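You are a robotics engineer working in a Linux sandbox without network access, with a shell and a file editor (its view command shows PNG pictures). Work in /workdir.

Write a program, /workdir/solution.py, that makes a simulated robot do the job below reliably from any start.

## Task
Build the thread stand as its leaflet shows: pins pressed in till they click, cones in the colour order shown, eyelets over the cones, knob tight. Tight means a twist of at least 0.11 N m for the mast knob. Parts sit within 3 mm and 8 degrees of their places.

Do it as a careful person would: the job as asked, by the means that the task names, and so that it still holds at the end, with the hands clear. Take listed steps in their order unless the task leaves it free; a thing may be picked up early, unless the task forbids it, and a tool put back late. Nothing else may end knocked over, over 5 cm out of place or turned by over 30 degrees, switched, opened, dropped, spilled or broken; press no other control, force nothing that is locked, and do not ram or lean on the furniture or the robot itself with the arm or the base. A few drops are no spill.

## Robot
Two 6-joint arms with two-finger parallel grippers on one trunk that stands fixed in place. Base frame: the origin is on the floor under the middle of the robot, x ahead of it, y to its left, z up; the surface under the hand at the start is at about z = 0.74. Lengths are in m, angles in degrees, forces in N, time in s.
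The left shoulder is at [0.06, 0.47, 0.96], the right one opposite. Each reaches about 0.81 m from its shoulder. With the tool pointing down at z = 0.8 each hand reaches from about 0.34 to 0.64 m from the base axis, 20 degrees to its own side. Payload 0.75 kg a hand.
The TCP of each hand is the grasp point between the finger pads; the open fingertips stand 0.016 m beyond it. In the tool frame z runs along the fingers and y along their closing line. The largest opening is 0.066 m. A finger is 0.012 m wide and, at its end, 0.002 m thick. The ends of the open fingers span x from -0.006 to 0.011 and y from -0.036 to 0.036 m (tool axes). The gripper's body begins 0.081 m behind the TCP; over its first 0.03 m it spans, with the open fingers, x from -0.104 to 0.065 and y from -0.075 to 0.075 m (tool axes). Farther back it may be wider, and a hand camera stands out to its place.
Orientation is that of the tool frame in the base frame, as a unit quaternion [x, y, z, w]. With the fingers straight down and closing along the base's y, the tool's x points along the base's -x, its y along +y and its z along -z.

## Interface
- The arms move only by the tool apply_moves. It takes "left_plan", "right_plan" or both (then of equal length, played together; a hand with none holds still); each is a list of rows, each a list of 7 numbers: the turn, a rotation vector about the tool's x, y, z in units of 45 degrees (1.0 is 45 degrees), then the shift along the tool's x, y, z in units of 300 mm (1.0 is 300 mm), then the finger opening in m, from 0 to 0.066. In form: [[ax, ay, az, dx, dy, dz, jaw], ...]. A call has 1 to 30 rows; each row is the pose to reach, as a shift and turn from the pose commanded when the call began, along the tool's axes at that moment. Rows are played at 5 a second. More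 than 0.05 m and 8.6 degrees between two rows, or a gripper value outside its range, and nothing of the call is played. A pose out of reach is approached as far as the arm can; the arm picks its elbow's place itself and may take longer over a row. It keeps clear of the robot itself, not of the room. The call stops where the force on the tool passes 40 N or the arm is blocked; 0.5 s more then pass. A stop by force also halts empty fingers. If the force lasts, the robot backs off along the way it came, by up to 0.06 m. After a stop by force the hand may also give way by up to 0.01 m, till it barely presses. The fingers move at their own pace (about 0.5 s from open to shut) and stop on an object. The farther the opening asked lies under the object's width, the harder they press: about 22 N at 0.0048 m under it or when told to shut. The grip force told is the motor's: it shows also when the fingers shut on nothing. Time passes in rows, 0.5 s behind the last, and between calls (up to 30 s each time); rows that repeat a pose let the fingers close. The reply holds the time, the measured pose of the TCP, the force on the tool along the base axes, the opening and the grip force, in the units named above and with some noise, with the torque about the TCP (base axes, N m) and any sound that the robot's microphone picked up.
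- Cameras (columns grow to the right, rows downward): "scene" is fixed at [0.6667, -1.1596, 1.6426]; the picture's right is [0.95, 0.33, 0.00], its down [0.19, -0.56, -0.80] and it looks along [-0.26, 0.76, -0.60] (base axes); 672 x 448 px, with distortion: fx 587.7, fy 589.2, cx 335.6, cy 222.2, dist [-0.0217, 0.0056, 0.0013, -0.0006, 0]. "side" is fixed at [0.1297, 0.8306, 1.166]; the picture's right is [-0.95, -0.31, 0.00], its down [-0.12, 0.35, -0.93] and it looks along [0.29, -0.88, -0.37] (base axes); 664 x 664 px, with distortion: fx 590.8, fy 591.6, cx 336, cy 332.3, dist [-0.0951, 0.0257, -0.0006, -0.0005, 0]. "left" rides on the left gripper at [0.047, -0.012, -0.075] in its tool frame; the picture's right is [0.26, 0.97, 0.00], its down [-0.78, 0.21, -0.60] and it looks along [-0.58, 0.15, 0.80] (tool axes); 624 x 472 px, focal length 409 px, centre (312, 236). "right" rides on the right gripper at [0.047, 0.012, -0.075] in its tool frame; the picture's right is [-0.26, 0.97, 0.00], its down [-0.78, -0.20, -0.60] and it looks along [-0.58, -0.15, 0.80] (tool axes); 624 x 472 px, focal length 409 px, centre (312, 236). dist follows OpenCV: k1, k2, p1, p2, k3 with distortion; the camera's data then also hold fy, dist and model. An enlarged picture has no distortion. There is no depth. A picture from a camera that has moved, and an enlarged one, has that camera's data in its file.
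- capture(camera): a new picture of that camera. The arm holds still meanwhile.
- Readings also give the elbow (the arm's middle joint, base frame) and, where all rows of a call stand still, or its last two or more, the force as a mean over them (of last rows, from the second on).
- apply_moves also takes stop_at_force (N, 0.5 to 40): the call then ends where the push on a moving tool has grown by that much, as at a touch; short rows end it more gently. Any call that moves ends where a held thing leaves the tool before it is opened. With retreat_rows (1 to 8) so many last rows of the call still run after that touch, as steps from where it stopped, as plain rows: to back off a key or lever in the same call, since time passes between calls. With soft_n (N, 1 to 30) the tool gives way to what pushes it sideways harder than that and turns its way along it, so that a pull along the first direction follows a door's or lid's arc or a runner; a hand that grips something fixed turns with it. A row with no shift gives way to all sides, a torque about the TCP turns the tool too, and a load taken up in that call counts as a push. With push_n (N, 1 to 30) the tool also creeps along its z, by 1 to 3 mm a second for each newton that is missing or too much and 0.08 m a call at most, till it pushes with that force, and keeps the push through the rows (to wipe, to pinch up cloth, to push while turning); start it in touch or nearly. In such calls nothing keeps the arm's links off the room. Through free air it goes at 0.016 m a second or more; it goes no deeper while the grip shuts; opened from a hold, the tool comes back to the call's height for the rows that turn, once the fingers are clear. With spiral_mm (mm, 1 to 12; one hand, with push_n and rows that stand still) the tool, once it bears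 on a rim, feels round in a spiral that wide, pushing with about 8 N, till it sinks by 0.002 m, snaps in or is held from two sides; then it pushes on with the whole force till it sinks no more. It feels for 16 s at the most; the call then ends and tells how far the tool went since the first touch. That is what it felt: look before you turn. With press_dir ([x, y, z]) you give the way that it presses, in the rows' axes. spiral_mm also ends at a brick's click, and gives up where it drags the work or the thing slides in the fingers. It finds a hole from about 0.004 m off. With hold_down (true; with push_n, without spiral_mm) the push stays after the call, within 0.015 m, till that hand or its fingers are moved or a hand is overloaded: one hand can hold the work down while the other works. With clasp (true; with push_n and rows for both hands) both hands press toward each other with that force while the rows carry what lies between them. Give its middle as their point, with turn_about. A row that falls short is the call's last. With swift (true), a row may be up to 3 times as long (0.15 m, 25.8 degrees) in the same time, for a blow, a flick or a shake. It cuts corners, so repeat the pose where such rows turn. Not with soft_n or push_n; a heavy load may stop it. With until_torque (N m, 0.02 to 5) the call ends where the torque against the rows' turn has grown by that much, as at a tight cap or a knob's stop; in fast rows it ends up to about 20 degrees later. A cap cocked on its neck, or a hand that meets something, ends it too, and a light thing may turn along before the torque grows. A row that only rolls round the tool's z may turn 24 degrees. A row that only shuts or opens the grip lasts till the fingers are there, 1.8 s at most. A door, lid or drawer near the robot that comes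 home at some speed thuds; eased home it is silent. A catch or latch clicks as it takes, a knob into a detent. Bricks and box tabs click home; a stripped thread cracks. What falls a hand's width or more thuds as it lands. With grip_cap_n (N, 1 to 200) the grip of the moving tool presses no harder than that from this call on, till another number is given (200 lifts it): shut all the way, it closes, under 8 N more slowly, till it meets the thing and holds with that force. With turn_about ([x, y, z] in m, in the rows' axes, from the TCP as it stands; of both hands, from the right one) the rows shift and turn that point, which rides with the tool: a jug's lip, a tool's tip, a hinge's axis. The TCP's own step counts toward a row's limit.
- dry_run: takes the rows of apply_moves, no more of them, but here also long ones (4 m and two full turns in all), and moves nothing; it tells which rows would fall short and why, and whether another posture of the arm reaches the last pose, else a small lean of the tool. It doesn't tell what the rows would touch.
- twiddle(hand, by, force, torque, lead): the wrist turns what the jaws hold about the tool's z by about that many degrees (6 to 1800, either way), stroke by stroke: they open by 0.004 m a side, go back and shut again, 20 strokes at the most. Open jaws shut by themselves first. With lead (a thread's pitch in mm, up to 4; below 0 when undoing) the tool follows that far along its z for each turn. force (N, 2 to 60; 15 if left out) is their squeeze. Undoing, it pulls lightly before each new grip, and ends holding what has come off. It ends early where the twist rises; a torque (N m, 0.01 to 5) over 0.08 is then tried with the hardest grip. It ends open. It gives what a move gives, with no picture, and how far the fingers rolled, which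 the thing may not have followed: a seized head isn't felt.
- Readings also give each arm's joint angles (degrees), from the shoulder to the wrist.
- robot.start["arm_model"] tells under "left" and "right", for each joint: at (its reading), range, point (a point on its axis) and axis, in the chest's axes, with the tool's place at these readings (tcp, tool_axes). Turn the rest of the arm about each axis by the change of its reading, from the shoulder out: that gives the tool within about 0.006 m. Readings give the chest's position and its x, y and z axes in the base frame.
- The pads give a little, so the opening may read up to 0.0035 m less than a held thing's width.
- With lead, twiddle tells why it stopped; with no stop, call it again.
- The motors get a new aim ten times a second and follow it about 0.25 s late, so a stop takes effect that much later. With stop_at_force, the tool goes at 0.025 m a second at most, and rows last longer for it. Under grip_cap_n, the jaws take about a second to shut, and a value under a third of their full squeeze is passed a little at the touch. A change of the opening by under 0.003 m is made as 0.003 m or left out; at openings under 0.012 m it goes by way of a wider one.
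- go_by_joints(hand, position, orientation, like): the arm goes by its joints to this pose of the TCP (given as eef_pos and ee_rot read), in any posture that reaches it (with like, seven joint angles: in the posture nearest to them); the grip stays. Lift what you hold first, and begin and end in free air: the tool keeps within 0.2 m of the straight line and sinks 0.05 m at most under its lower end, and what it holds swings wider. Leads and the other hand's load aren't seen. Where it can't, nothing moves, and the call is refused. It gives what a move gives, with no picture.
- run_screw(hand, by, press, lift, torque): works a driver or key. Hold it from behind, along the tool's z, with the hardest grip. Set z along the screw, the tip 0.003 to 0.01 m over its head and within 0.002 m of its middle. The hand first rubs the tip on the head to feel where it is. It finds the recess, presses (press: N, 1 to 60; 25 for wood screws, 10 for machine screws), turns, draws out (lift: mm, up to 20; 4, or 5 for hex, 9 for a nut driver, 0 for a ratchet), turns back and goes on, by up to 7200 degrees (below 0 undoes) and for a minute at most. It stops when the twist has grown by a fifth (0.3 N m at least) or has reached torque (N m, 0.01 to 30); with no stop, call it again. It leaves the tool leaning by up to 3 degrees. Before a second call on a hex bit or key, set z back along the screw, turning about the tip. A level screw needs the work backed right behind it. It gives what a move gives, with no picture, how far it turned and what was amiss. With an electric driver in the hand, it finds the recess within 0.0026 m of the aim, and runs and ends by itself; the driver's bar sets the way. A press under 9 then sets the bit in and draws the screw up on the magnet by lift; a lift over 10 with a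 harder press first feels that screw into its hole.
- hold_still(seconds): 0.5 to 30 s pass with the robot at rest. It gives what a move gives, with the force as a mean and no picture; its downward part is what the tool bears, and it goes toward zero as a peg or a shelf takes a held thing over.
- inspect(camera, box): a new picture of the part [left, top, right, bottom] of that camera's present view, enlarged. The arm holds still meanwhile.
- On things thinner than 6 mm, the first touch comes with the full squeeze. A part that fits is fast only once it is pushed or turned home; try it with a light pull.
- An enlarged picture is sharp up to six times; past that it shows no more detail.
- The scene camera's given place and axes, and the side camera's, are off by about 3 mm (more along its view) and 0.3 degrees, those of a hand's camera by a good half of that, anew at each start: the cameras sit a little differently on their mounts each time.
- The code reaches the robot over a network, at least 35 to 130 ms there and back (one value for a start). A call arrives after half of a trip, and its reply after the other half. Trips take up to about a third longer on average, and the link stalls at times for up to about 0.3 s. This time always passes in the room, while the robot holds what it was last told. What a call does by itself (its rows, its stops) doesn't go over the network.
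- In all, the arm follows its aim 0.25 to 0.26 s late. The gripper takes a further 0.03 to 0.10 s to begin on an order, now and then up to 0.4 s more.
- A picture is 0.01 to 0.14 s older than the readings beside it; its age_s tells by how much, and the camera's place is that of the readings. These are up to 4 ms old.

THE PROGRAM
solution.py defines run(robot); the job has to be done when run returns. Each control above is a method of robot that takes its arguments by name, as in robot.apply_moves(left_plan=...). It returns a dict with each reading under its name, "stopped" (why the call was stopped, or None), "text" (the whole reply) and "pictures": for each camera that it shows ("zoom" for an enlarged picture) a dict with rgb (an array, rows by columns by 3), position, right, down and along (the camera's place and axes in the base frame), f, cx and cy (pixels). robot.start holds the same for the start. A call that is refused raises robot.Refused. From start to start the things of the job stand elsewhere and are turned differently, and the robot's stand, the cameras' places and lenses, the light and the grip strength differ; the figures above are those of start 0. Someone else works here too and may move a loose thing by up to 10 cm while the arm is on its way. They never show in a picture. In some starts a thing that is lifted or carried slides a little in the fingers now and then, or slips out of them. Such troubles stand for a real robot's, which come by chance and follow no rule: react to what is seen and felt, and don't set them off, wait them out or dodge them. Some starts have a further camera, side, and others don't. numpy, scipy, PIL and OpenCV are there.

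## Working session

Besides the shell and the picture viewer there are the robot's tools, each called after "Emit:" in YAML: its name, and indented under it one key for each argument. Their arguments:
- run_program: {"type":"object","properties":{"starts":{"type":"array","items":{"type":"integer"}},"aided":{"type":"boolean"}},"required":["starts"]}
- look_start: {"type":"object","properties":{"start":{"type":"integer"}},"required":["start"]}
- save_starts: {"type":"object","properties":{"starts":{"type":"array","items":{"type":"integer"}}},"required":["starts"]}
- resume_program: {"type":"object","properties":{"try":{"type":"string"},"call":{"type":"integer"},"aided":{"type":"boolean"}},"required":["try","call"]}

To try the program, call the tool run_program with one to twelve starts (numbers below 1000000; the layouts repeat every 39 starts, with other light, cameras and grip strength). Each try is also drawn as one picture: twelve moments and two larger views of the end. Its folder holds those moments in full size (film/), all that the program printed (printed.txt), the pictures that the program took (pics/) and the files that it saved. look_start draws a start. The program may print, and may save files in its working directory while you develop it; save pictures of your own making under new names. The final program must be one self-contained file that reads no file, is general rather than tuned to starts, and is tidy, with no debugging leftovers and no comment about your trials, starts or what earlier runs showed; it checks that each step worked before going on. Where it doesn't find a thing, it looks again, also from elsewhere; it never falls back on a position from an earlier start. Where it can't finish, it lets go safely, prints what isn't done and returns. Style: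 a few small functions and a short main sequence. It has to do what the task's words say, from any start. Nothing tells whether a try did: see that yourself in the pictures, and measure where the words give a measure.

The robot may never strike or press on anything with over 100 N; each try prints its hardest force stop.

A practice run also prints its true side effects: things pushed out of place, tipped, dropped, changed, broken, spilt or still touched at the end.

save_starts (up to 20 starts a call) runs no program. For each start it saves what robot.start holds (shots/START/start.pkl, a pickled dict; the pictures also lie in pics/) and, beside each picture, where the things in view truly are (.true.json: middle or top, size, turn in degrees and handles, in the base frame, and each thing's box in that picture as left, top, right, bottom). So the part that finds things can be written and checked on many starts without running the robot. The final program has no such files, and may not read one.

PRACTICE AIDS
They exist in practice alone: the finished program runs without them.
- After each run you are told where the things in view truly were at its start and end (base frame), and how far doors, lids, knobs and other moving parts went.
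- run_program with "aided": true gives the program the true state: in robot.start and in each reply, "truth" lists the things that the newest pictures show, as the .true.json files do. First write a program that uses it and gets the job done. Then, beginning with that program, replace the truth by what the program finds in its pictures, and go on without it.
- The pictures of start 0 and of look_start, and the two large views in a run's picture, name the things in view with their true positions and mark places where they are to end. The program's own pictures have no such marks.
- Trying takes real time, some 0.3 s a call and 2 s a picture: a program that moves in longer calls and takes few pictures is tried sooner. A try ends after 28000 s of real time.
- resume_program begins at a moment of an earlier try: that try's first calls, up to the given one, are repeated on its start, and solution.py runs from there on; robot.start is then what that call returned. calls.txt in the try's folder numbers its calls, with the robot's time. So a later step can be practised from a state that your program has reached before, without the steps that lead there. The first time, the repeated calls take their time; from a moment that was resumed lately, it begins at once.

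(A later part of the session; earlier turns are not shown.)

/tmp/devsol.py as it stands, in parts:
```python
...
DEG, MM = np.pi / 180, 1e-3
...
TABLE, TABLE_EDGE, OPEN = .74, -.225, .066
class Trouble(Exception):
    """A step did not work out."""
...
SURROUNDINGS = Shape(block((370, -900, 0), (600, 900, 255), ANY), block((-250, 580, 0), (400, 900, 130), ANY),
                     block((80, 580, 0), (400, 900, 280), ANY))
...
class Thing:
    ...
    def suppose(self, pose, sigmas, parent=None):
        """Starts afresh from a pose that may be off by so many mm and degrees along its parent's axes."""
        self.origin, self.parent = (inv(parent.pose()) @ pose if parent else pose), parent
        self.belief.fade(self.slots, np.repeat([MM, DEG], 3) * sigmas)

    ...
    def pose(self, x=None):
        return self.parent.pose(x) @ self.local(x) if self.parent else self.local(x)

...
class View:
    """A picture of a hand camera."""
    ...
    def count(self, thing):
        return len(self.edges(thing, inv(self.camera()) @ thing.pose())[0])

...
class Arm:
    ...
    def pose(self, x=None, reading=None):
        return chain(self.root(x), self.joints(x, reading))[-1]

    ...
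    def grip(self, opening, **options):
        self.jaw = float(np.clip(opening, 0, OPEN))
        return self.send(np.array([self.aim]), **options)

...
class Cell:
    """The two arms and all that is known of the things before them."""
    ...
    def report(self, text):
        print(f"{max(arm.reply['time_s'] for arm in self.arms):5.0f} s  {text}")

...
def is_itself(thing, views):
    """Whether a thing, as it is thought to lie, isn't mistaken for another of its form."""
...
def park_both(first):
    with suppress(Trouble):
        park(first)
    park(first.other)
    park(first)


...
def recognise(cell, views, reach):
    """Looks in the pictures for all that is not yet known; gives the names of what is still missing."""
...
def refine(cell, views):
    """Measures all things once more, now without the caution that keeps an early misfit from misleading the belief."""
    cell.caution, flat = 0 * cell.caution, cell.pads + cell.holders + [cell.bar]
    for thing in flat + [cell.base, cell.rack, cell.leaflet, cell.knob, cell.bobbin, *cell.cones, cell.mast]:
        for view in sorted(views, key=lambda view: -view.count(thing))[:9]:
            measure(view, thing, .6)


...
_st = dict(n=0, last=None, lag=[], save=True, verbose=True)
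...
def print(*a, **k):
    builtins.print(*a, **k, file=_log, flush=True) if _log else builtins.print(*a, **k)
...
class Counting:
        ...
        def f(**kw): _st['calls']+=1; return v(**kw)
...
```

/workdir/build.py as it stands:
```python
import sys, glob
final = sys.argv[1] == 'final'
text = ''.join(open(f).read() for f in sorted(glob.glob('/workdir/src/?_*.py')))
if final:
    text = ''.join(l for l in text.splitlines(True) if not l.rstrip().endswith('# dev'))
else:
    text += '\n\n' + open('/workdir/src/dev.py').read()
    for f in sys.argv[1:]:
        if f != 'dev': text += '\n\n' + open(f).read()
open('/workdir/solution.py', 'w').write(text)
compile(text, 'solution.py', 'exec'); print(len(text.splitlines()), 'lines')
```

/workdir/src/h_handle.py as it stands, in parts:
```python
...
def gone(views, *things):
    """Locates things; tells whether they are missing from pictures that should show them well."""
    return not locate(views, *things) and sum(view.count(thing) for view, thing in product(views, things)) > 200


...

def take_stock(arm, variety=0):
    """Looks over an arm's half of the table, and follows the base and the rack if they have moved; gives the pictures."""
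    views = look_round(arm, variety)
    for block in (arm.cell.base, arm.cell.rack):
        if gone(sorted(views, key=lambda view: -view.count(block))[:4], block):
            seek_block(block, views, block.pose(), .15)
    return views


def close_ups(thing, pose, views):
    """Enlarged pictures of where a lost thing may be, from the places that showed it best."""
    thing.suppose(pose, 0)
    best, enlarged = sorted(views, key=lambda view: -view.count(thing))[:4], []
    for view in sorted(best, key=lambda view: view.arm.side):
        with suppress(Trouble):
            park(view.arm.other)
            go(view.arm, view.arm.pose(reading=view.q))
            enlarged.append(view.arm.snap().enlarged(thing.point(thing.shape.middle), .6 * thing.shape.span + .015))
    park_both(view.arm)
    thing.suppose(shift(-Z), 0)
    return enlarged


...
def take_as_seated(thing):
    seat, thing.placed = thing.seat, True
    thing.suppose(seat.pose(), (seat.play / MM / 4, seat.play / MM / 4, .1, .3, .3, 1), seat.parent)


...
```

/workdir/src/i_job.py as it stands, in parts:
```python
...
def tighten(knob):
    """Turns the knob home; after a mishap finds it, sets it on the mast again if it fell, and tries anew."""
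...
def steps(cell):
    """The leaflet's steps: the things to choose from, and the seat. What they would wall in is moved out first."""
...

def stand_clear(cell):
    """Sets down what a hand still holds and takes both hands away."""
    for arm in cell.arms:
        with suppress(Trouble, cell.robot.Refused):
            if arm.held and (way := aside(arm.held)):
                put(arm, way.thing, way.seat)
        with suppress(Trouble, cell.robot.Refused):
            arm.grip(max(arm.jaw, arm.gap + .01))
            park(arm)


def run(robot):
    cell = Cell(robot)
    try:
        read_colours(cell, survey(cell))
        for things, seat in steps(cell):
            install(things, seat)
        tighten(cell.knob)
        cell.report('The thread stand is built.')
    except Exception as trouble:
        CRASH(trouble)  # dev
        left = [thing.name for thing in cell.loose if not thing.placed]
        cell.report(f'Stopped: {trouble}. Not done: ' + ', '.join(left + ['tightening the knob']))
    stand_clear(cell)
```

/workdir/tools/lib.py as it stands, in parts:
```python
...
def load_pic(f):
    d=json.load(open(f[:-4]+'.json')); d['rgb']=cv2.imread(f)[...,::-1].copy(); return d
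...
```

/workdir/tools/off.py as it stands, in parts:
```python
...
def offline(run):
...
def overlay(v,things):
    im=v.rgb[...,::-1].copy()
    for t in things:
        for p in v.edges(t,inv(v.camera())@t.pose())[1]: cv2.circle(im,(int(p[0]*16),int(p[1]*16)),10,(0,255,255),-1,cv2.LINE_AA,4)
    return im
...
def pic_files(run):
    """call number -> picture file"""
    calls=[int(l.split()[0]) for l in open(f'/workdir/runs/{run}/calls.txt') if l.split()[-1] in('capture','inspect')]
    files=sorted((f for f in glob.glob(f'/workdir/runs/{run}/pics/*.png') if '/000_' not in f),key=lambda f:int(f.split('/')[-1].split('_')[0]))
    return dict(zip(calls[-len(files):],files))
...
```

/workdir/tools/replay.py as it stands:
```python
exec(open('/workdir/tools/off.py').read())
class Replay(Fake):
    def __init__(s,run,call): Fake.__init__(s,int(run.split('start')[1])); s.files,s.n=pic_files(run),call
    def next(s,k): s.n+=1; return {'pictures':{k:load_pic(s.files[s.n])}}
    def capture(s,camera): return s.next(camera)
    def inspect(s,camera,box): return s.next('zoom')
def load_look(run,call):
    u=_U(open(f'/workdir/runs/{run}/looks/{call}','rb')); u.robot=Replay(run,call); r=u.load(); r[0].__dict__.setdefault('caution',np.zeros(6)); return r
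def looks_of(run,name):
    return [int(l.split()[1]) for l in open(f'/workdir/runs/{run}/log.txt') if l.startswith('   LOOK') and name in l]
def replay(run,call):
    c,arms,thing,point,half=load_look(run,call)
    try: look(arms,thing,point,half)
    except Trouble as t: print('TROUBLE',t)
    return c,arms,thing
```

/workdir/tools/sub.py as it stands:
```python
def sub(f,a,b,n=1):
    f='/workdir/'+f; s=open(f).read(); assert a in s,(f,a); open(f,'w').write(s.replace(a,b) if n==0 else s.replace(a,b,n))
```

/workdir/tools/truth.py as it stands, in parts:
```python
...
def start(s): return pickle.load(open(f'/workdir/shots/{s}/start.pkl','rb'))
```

View /workdir/view/c.png

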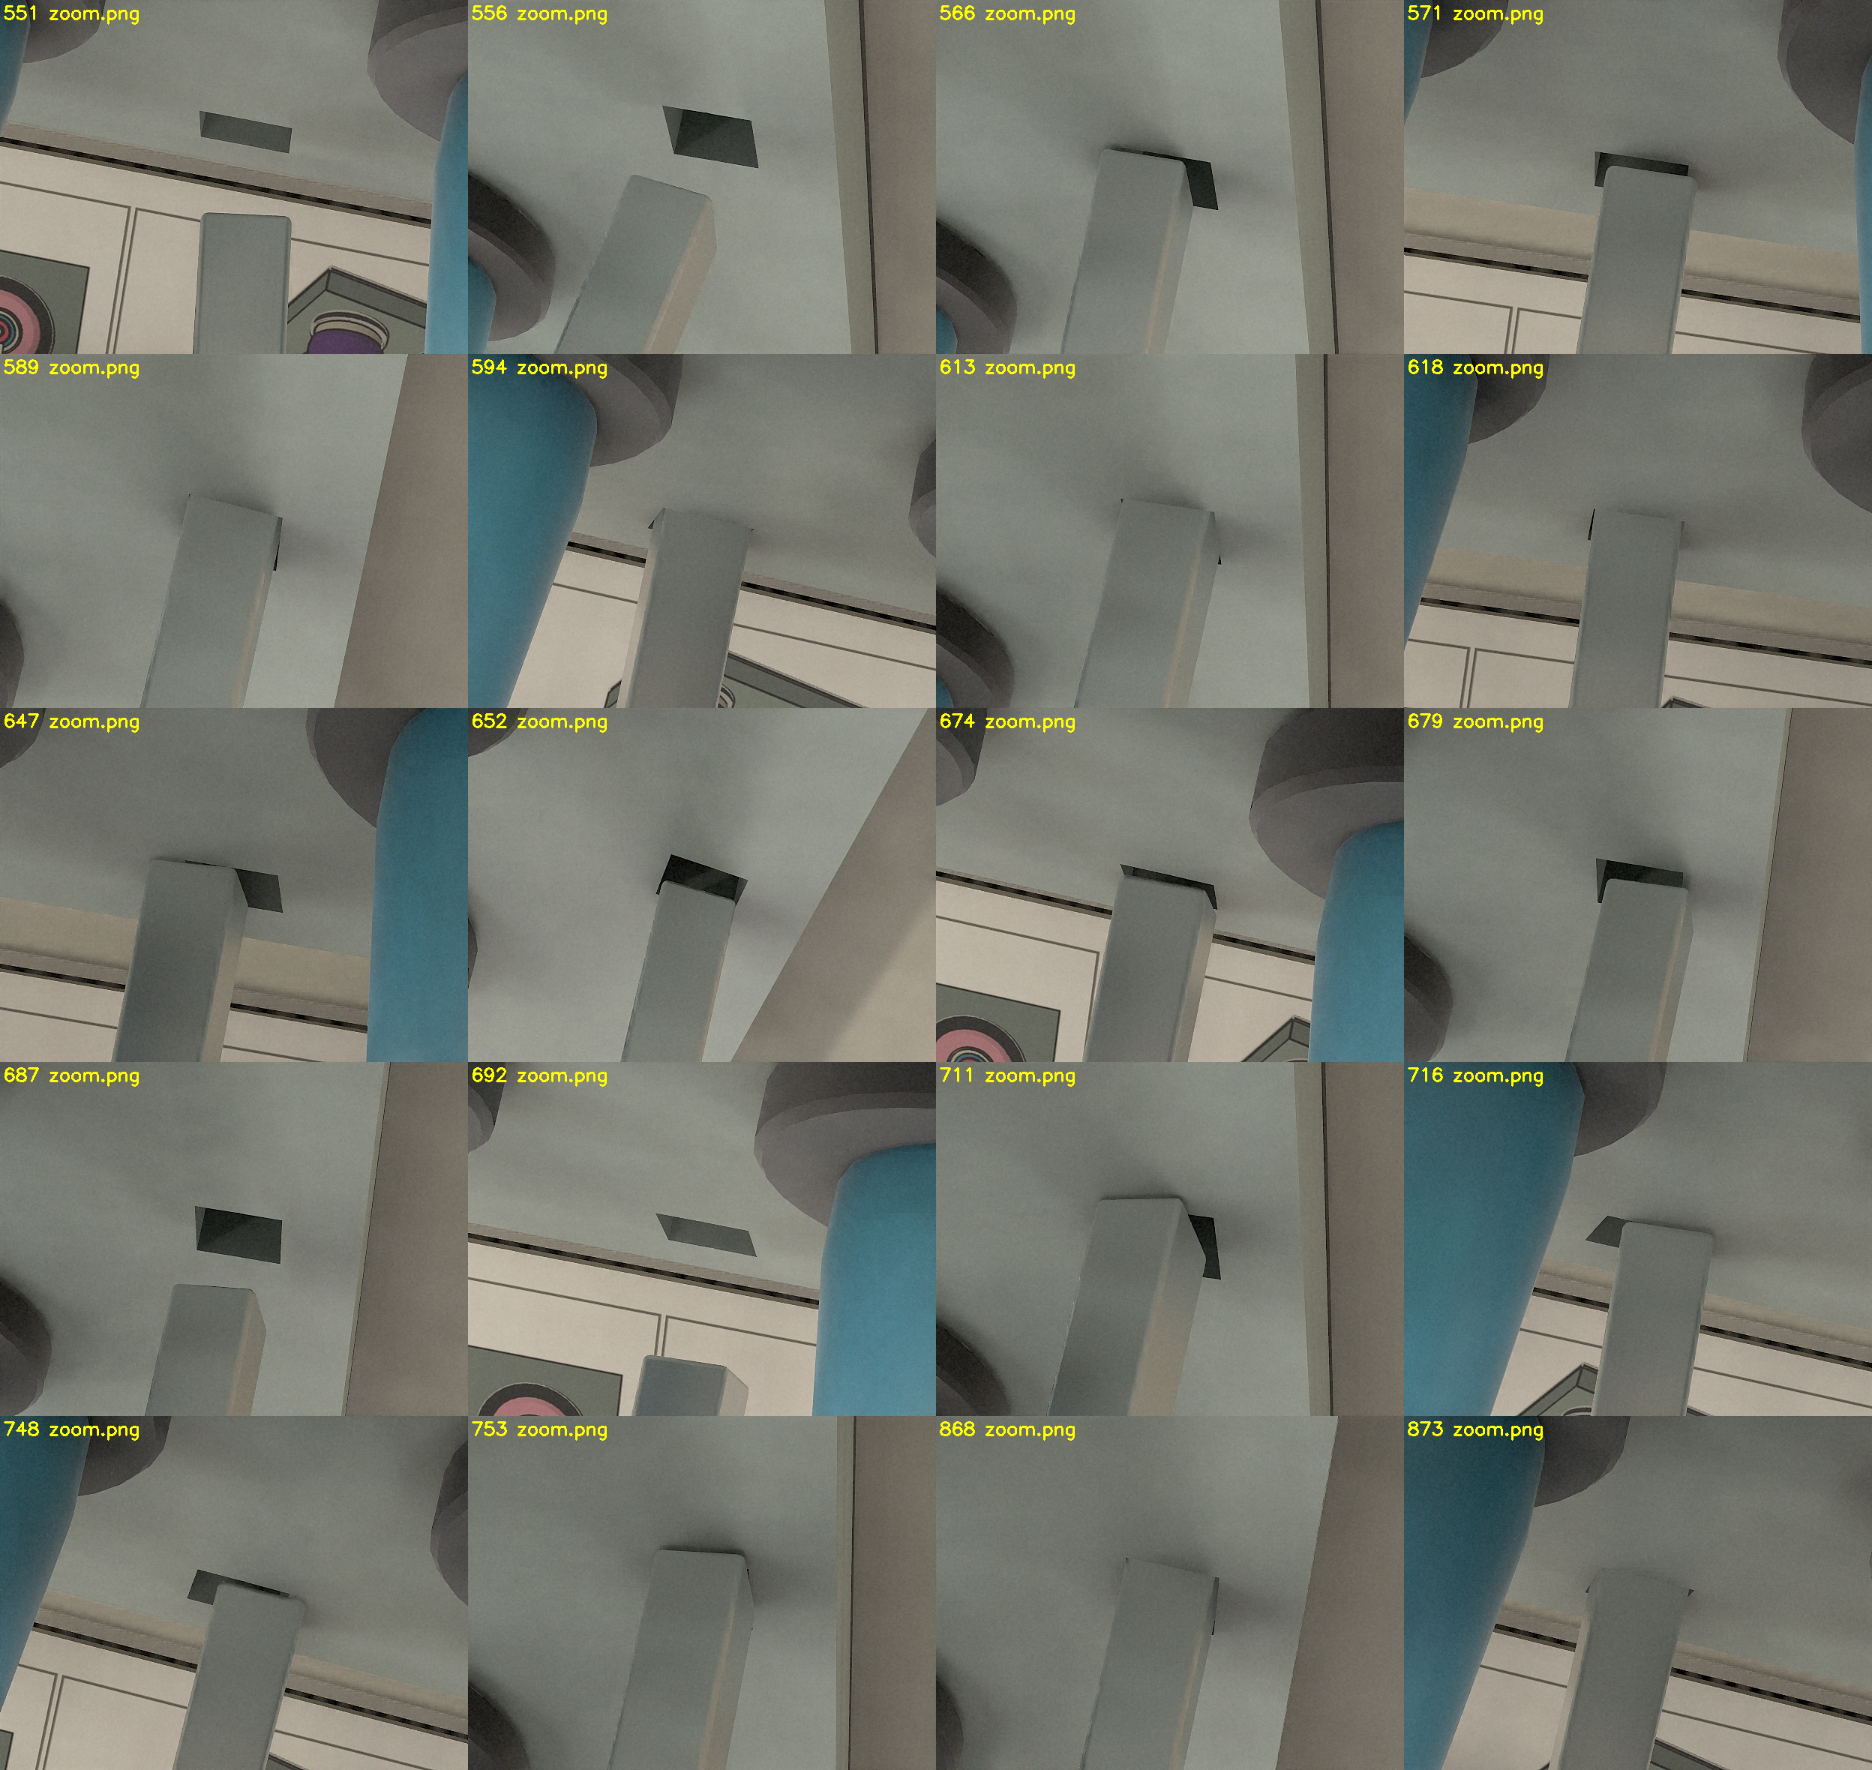

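View /workdir/view/a.png

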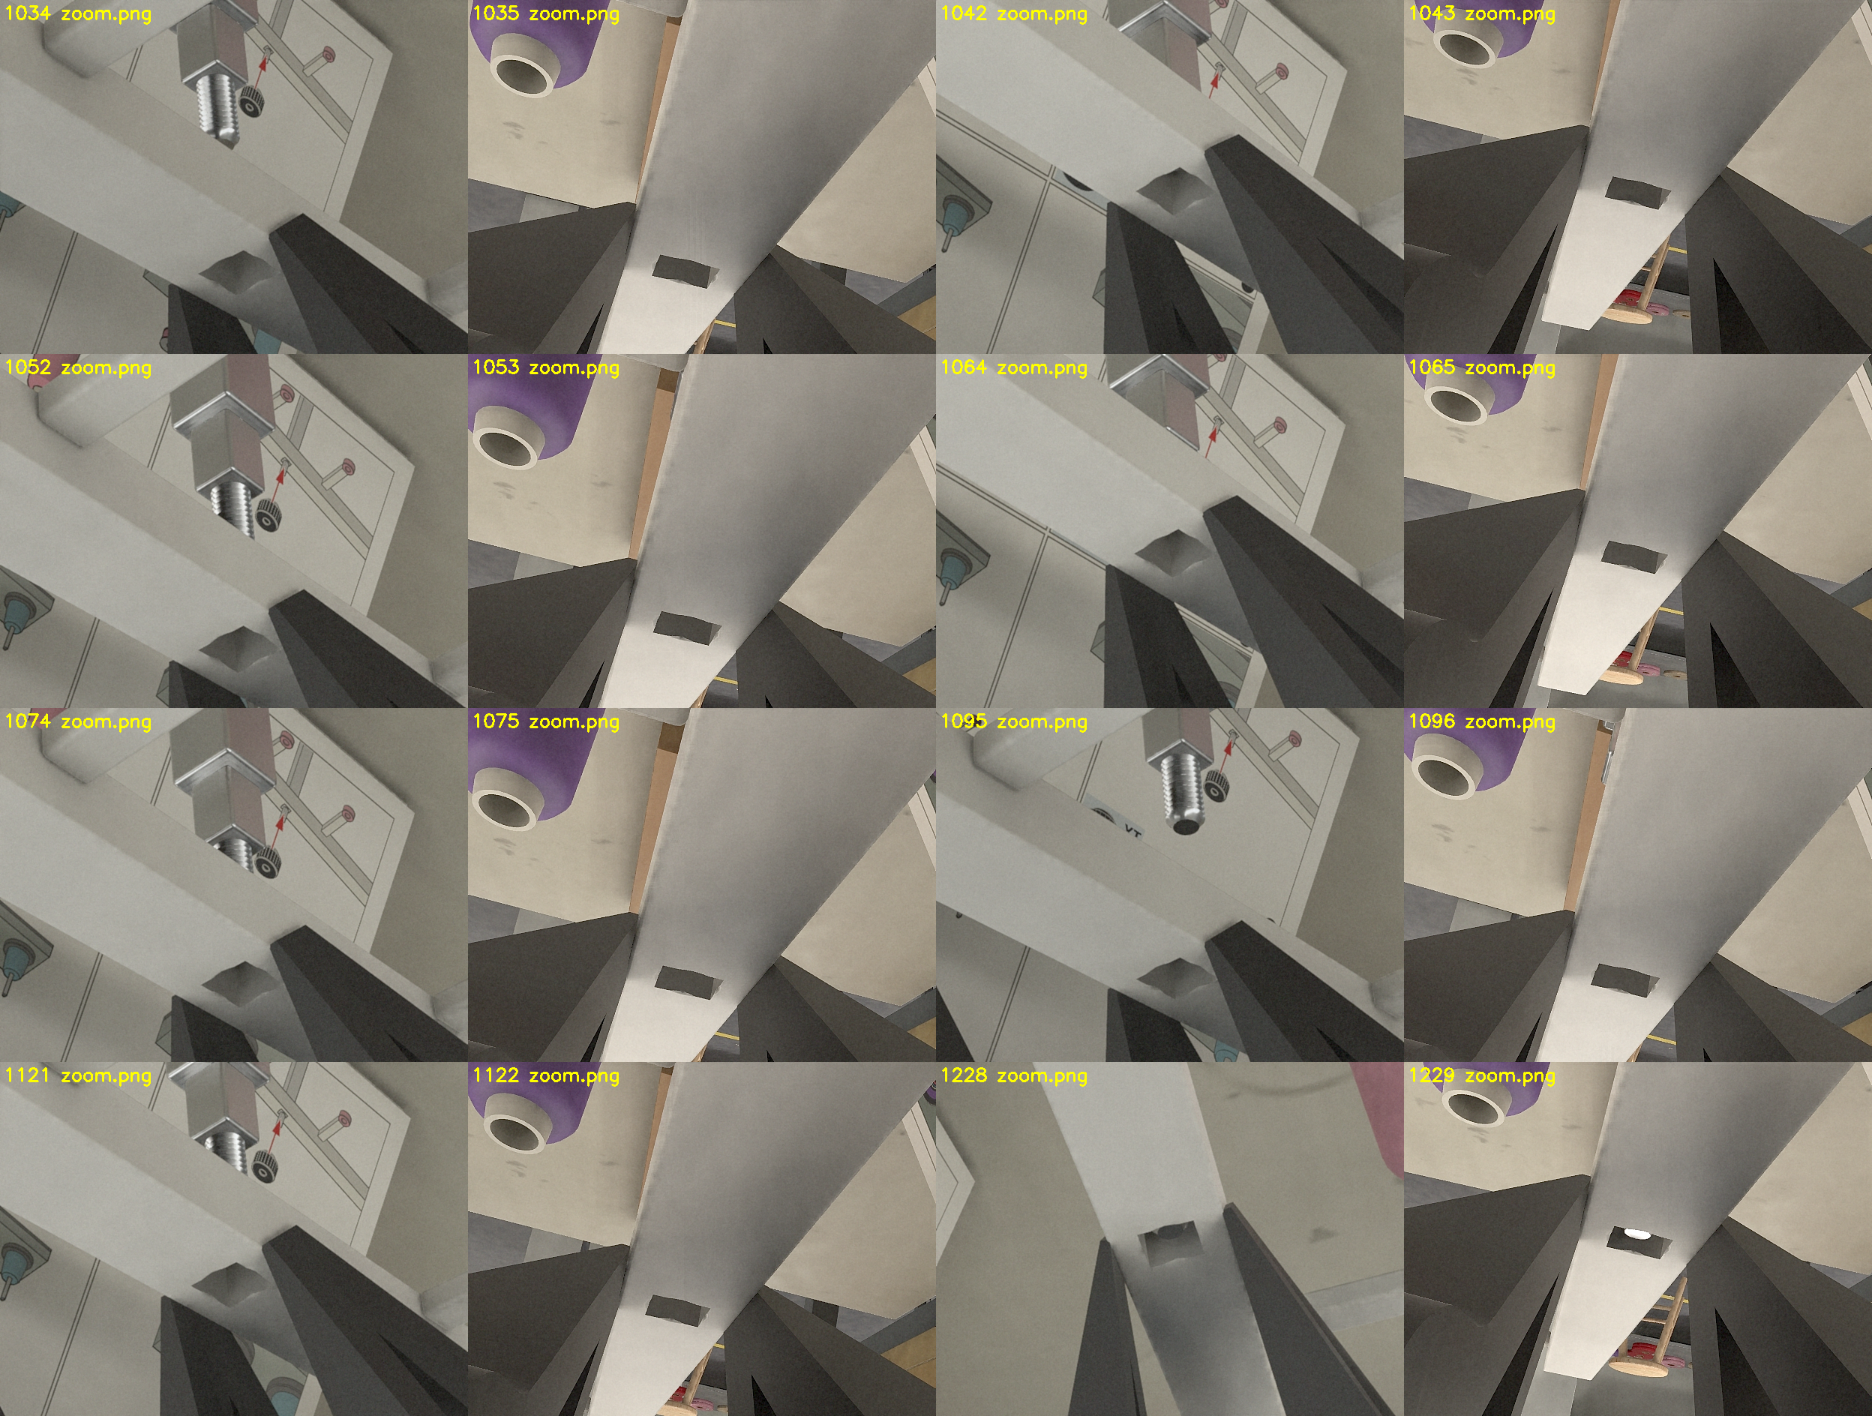

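```bash
cd /workdir && cp -r src src_bak7 && for s in 181 183 186 187 169; do echo "== $s"; grep Trying runs/058_start$s/printed.txt; awk 'NR>45{printf "%s", substr($4,1,1)}' runs/058_start$s/calls.txt | python -c "
import re,sys
t=sys.stdin.read(); print([(m.start()+46,m.end()+45) for m in re.finditer(r'(a{1,2}c){7,}',t)])"; done
```

```text
== 181
 1160 s  Trying again: the base has moved.
[(652, 672)]
== 183
 1157 s  Trying again: the purple cone is not where it was thought to be.
[(691, 711)]
== 186
 1407 s  Trying again: the mast does not go in.
 1979 s  Trying again: the guide bar does not go in.
[(808, 829), (1197, 1218)]
== 187
  546 s  Trying again: the felt pad is not where it was thought to be.
 1104 s  Trying again: the cream cone slipped out.
 1374 s  Trying again: the guide bar slipped out.
[(346, 366), (671, 691), (815, 835)]
== 169
  412 s  Trying again: the felt pad is not where it was thought to be.
[(275, 295)]
```

```bash
cd /workdir && python - <<'EOF'
exec(open('tools/sub.py').read())
J='src/i_job.py'
sub(J,'''def stand_clear(cell):''','''def look_over(cell):
    """Checks from above that the parts which lie open to view are still in their places."""
    park_both(cell.arms[0])
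    views = [view for arm in cell.arms for view in take_stock(arm)]
    for thing in [*cell.cones, cell.bobbin, cell.bar, cell.knob]:
        thing.placed = not gone(best_of(views, thing), thing)
    if not all(thing.placed for thing in cell.loose):
        raise Trouble('a part has left its place')


def stand_clear(cell):''')
sub(J,'''    cell = Cell(robot)
    try:''','''    cell, tight = Cell(robot), False
    try:''')
sub(J,'''        tighten(cell.knob)
''','''        tighten(cell.knob)
        tight = True
        look_over(cell)
''')
sub(J,'''if not thing.placed]
        cell.report(f'Stopped: {trouble}. Not done: ' + ', '.join(left + ['tightening the knob']))''','''if not thing.placed] + ['tightening the knob'] * (not tight)
        cell.report(f'Stopped: {trouble}. Not done: ' + ', '.join(left or ['the last check']))''')
H='src/h_handle.py'
sub(H,'''def take_stock(arm, variety=0):''','''def best_of(views, thing):
    """The few pictures that should show most of a thing."""
    return sorted(views, key=lambda view: -view.count(thing))[:4]


def take_stock(arm, variety=0):''')
sub(H,'''gone(sorted(views, key=lambda view: -view.count(block))[:4], block)''','''gone(best_of(views, block), block)''')
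sub(H,'''    best, enlarged = sorted(views, key=lambda view: -view.count(thing))[:4], []
    for view in sorted(best, key''','''    enlarged = []
    for view in sorted(best_of(views, thing), key''')
EOF
cat > /tmp/t.py <<'EOF'
exec(open('/workdir/tools/replay.py').read())
import sys
_st.update(save=False,verbose=False,adopt=False,locate=False)
def build(run):
    c=offline(run); recognise(c,c.views,(.3,.6)); refine(c,c.views); c.rest.shape=SURROUNDINGS; c.rest.suppose(c.base.pose(),0); read_colours_(c)
    for things,seat in steps(c):
        if seat.depth:
            t=next(t for t in things if not t.placed); t.seat=seat; take_as_seated(t)
    return c
def read_colours_(c): c.cones=[next(k for k in c.cones if n in k.name) for n in('pink','red','cream','purple')]
for spec in sys.argv[1:]:
    s,*ranges=spec.split(':'); run='058_start'+s; c=build(run); f=pic_files(run); side={a.side:a for a in c.arms}; x,cov=c.belief.x.copy(),c.belief.cov.copy()
    for r in ranges:
        a,b=map(int,r.split('-')); c.belief.x,c.belief.cov=x.copy(),cov.copy()
        views=[View(side[f[k].split('_')[-1][:-4]],load_pic(f[k])) for k in range(a,b) if k in f and 'zoom' not in f[k]]
        for v in views: v.other_hand=(np.zeros((1,3)),np.zeros(1))
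        gone(best_of(views,c.base),c.base); out=[]
        for t in [*c.cones,c.bobbin,c.bar,c.knob]:
            _st['located']=[]; g=gone(best_of(views,t),t); L=_st['located']
            out.append(f"{t.name.split()[0]} {'GONE' if g else 'there'} {max(l[1] for l in L):.2f} n{L[0][2]:.0f}")
        print(s,r,views[0].arm.side,' | '.join(out),flush=True)
EOF
export OMP_NUM_THREADS=1; (timeout 500 python /tmp/t.py 186:1197-1218:808-829 181:652-672 > /tmp/o1 2>&1 &) ; timeout 500 python /tmp/t.py 187:815-835:671-691:346-366 183:691-711; sleep 5; cat /tmp/o1
```

```text
187 815-835 left pink there 0.54 n613 | red there 0.27 n402 | cream there 0.22 n505 | purple GONE 0.17 n260 | bobbin there 0.23 n42 | guide GONE 0.00 n666 | knob there 0.00 n78
187 671-691 left pink GONE 0.10 n588 | red there 0.75 n398 | cream GONE 0.00 n502 | purple GONE 0.11 n259 | bobbin there 0.61 n45 | guide GONE 0.00 n686 | knob there 0.00 n76
187 346-366 left pink GONE 0.10 n608 | red GONE 0.18 n401 | cream GONE 0.00 n508 | purple GONE 0.14 n261 | bobbin there 0.00 n50 | guide GONE 0.00 n659 | knob there 0.00 n69
183 691-711 left pink there 0.68 n522 | red there 0.82 n451 | cream there 0.74 n338 | purple GONE 0.00 n204 | bobbin there 0.76 n58 | guide GONE 0.00 n505 | knob there 0.00 n69
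186 1197-1218 right pink there 0.64 n178 | red there 0.88 n289 | cream there 0.82 n455 | purple there 0.81 n422 | bobbin there 0.63 n120 | guide GONE 0.00 n510 | knob there 0.00 n78
186 808-829 left pink GONE 0.10 n576 | red GONE 0.12 n442 | cream GONE 0.19 n503 | purple GONE 0.20 n307 | bobbin there 0.71 n38 | guide GONE 0.00 n639 | knob there 0.00 n69
181 652-672 left pink GONE 0.00 n548 | red there 0.79 n417 | cream GONE 0.00 n552 | purple GONE 0.19 n270 | bobbin there 0.26 n46 | guide GONE 0.00 n687 | knob there 0.23 n84
```

```bash
cd /workdir && cat > /tmp/t2.py <<'EOF'
import sys; sys.argv=sys.argv[:1]; exec(open('/tmp/t.py').read())
run='058_start187'; c=build(run); f=pic_files(run); side={a.side:a for a in c.arms}
views=[View(side[f[k].split('_')[-1][:-4]],load_pic(f[k])) for k in range(815,835) if k in f and 'zoom' not in f[k]]
for v in views: v.other_hand=(np.zeros((1,3)),np.zeros(1))
_st['locate']=True
print(gone(best_of(views,c.base),c.base))
ims=[overlay(v,c.cones+[c.base]) for v in views]
for t in c.cones: print([v.count(t) for v in views]); gone(best_of(views,t),t)
cv2.imwrite('/workdir/view/a.png',np.vstack([np.hstack(ims[k:k+3]) for k in (0,3,6)]))
EOF
OMP_NUM_THREADS=1 python /tmp/t2.py
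```

```text
   locate base [0.45 0.   0.   0.71] [144. 115. 110. 106.] own [  6.  -10.7  -0.1   0.   -0.    0.6]
   locate base [0.46 0.   0.   0.71] [144. 115. 110. 106.] own [  6.  -10.7  -0.2   0.   -0.    0.6]
   locate base [0.51 0.54 0.   0.52] [144. 115. 110. 106.] own [ -3.5 -10.7  -0.1   0.   -0.    0.6]
   locate base [0.46 0.   0.   0.7 ] [144. 115. 110. 106.] own [  6.  -10.7  -0.2   0.   -0.    0.6]
False
[157, 138, 156, 69, 44, 162, 0, 0, 0]
   locate pink cone [0.   0.52 0.81 0.84] [162. 157. 156. 138.] own [ 0.4 -0.2 -0.3 -0.  -0.1  1.4]
   locate pink cone [0.   0.43 0.72 0.91] [162. 157. 156. 138.] own [ 0.2  0.1 -0.2 -0.  -0.  -1. ]
   locate pink cone [0.   0.5  0.77 0.84] [162. 157. 156. 138.] own [ 0.2 -0.1 -2.5 -0.1  0.1 -2.9]
   locate pink cone [0.   0.   0.78 0.92] [162. 157. 156. 138.] own [ 0.1  0.4 -1.4 -0.  -0.  14.5]
[160, 72, 15, 155, 0, 0, 0, 0, 0]
   locate red cone [0.78 0.   0.   0.  ] [160. 155.  72.  15.] own [-0.4 -0.8  0.   0.1  0.4 -0. ]
   locate red cone [0.78 0.   0.   0.  ] [160. 155.  72.  15.] own [-0.4 -0.8  0.   0.1  0.4 -0. ]
   locate red cone [0.77 0.   0.   0.  ] [160. 155.  72.  15.] own [-3.9 -0.9  1.7  0.1  2.3 -0.3]
   locate red cone [0.77 0.   0.   0.  ] [160. 155.  72.  15.] own [-3.9 -0.9  1.7  0.1  2.3 -0.3]
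[157, 97, 109, 142, 0, 0, 0, 0, 0]
   locate cream cone [0.   0.79 0.   0.  ] [157. 142. 109.  97.] own [-0.7 -1.1  0.  -0.1  0.   0.3]
   locate cream cone [0.   0.79 0.   0.  ] [157. 142. 109.  97.] own [-0.7 -1.1  0.  -0.1  0.   0.3]
   locate cream cone [0.   0.81 0.   0.  ] [157. 142. 109.  97.] own [-3.1  1.9  4.8 -0.4 -0.1  2.2]
   locate cream cone [0.   0.81 0.   0.  ] [157. 142. 109.  97.] own [-3.1  1.9  4.8 -0.4 -0.1  2.2]
[7, 79, 143, 31, 0, 0, 0, 0, 0]
   locate purple cone [0.  0.  0.9 0. ] [143.  79.  31.   7.] own [ 0.5  0.8  0.  -0.1  0.1  0.2]
   locate purple cone [0.  0.  0.9 0. ] [143.  79.  31.   7.] own [ 0.5  0.8  0.  -0.1  0.1  0.2]
   locate purple cone [0. 0. 0. 0.] [143.  79.  31.   7.] own [12.4 -0.8  5.7  1.3  1.4  0.1]
   locate purple cone [0.   0.   0.85 0.  ] [143.  79.  31.   7.] own [-3.4  7.3  1.1 -0.9 -0.   3.4]
```

View /workdir/view/a.png

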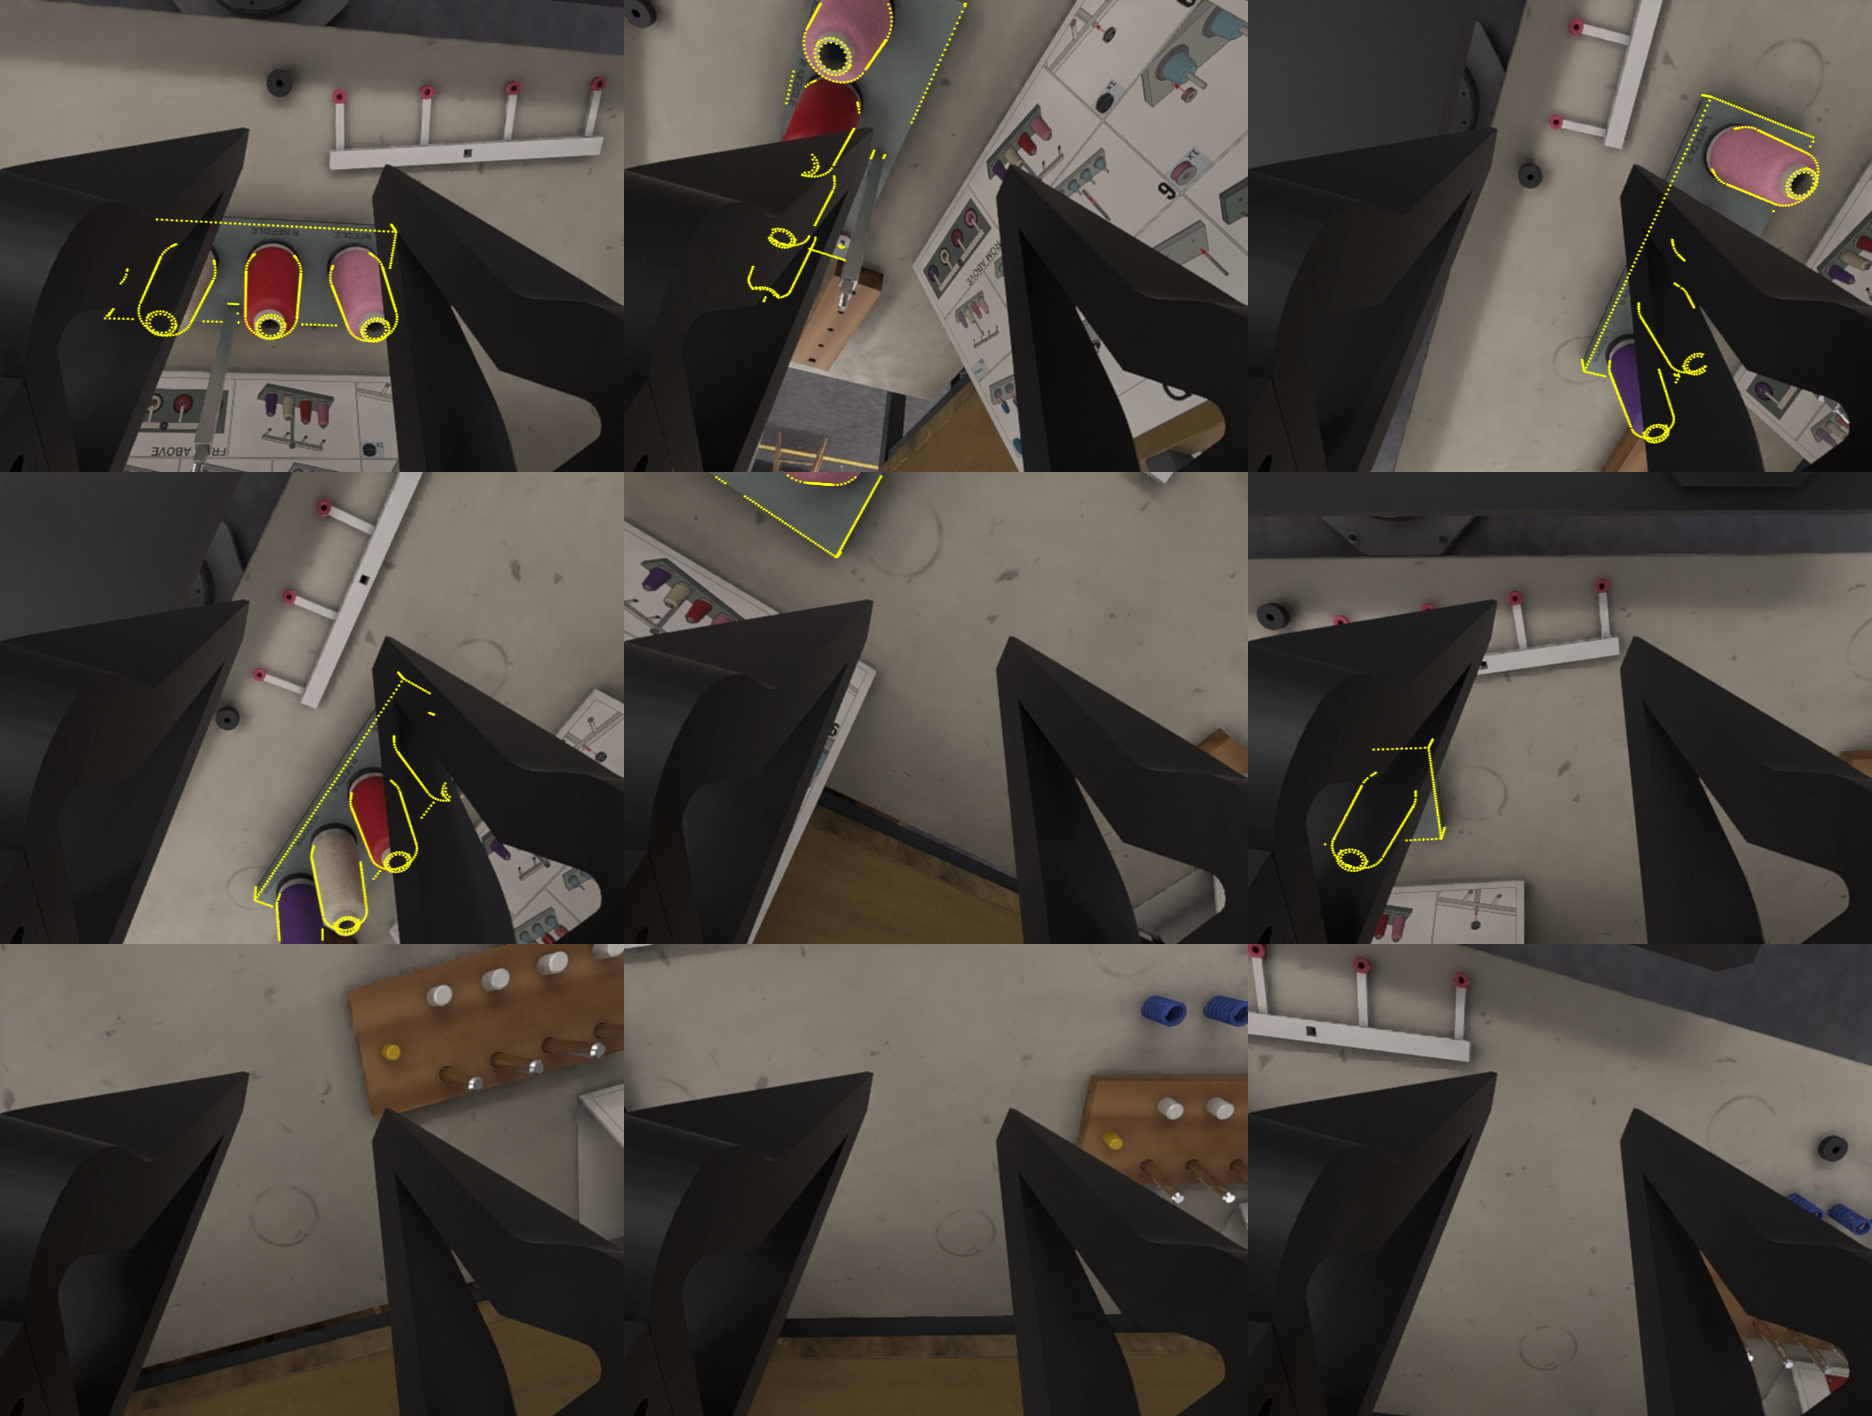

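```bash
cd /workdir && python - <<'EOF'
exec(open('tools/sub.py').read())
J='src/i_job.py'
sub(J,'''    park_both(cell.arms[0])
    views = [view for arm in cell.arms for view in take_stock(arm)]
    for thing in [*cell.cones, cell.bobbin, cell.bar, cell.knob]:
        thing.placed = not gone(best_of(views, thing), thing)
''','''    park_both(cell.arms[0])
    views = []
    for arm in cell.arms:
        arm.grip(OPEN)
        views += take_stock(arm)
    for thing in [*cell.cones, cell.bobbin, cell.bar, cell.knob]:
        thing.placed = not gone(best_of(views, thing), thing) and is_itself(thing, views)
''')
t=open('/tmp/t.py').read()
t=t.replace("a,b=map(int,r.split('-'));","a,b,g=map(int,r.split('-')); [setattr(k,'gap',g*MM) for k in c.arms];")
t=t.replace('''n{L[0][2]:.0f}")''','''n{L[0][2]:.0f} {'' if is_itself(t,views) else 'COLOUR'}")''')
open('/tmp/t.py','w').write(t)
EOF
export OMP_NUM_THREADS=1; (timeout 400 python /tmp/t.py 186:1197-1218-66:808-829-66 181:652-672-66 > /tmp/o1 2>&1 &) ; timeout 400 python /tmp/t.py 187:815-835-34:671-691-61:346-366-66 183:691-711-61; sleep 5; cat /tmp/o1
```

```text
187 815-835-34 left pink there 0.81 n446  | red there 0.77 n257  | cream there 0.77 n167  | purple there 0.93 n85  | bobbin there 0.00 n2  | guide GONE 0.00 n451  | knob there 0.00 n76 
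187 671-691-61 left pink GONE 0.00 n563 COLOUR | red there 0.82 n371  | cream GONE 0.09 n448 COLOUR | purple GONE 0.11 n245 COLOUR | bobbin there 0.32 n23  | guide GONE 0.00 n675  | knob there 0.00 n76 
187 346-366-66 left pink GONE 0.10 n608 COLOUR | red GONE 0.18 n401 COLOUR | cream GONE 0.00 n508  | purple GONE 0.14 n261 COLOUR | bobbin there 0.00 n50  | guide GONE 0.00 n659  | knob there 0.00 n69 
183 691-711-61 left pink there 0.77 n469  | red there 0.82 n451  | cream there 0.84 n284  | purple GONE 0.00 n203 COLOUR | bobbin there 0.76 n58  | guide GONE 0.00 n467  | knob there 0.00 n69 
186 1197-1218-66 right pink there 0.66 n178  | red there 0.87 n293  | cream there 0.82 n457  | purple there 0.82 n423  | bobbin there 0.63 n120  | guide GONE 0.00 n510  | knob there 0.00 n78 
186 808-829-66 left pink GONE 0.00 n575 COLOUR | red GONE 0.00 n443 COLOUR | cream GONE 0.11 n504  | purple GONE 0.19 n308 COLOUR | bobbin there 0.70 n45  | guide GONE 0.00 n639  | knob there 0.40 n69 
181 652-672-66 left pink GONE 0.00 n548 COLOUR | red there 0.79 n417  | cream GONE 0.00 n552  | purple GONE 0.19 n270 COLOUR | bobbin there 0.26 n46  | guide GONE 0.00 n687  | knob there 0.23 n84 
```

```bash
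cd /workdir && python - <<'EOF'
exec(open('tools/sub.py').read())
J='src/i_job.py'
sub(J,"for thing in [*cell.cones, cell.bobbin, cell.bar, cell.knob]:","for thing in cell.cones + [cell.bar]:")
sub(J,"Checks from above that the parts which lie open to view are still in their places.","Checks from above that the cones and the guide bar are still in their places.")
EOF
python build.py final && python tools/lint.py | grep -v "unused local"; diff final_A.py solution.py; OMP_NUM_THREADS=1 timeout 500 python tools/smoke.py 057_start49 | tail -4; cp solution.py final_B.py; for d in runs/058_*; do case $d in *188|*187) ;; *) rm -rf $d/pics;; esac; done
```

```text
1798 lines
unused globals {'run', '_'}
stored never read set()
methods unused {'__init__'}
1478a1479,1483
> def best_of(views, thing):
>     """The few pictures that should show most of a thing."""
>     return sorted(views, key=lambda view: -view.count(thing))[:4]
> 
> 
1483c1488
<         if gone(sorted(views, key=lambda view: -view.count(block))[:4], block):
---
>         if gone(best_of(views, block), block):
1491,1492c1496,1497
<     best, enlarged = sorted(views, key=lambda view: -view.count(thing))[:4], []
<     for view in sorted(best, key=lambda view: view.arm.side):
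---
>     enlarged = []
>     for view in sorted(best_of(views, thing), key=lambda view: view.arm.side):
1755a1761,1773
> def look_over(cell):
>     """Checks from above that the cones and the guide bar are still in their places."""
>     park_both(cell.arms[0])
>     views = []
>     for arm in cell.arms:
>         arm.grip(OPEN)
>         views += take_stock(arm)
>     for thing in cell.cones + [cell.bar]:
>         thing.placed = not gone(best_of(views, thing), thing) and is_itself(thing, views)
>     if not all(thing.placed for thing in cell.loose):
>         raise Trouble('a part has left its place')
> 
> 
1768c1786
<     cell = Cell(robot)
---
>     cell, tight = Cell(robot), False
1773a1792,1793
>         tight = True
>         look_over(cell)
1776,1777c1796,1797
<         left = [thing.name for thing in cell.loose if not thing.placed]
<         cell.report(f'Stopped: {trouble}. Not done: ' + ', '.join(left + ['tightening the knob']))
---
>         left = [thing.name for thing in cell.loose if not thing.placed] + ['tightening the knob'] * (not tight)
>         cell.report(f'Stopped: {trouble}. Not done: ' + ', '.join(left or ['the last check']))
  835 s  In place: guide bar.
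  867 s  In place: knob.
  946 s  Stopped: can only concatenate tuple (not "list") to tuple. Not done: the last check
calls 416 cpu 108.11235976219177
```

```bash
cd /workdir && sed -i 's/for thing in cell.cones + \[cell.bar\]:/for thing in [*cell.cones, cell.bar]:/' src/i_job.py && python build.py final && OMP_NUM_THREADS=1 timeout 500 python tools/smoke.py 057_start49 | tail -3; cp solution.py final_B.py
```

```text
1798 lines
  867 s  In place: knob.
  946 s  Stopped: a part has left its place. Not done: pink cone, red cone, purple cone, cream cone
calls 416 cpu 114.97956418991089
```

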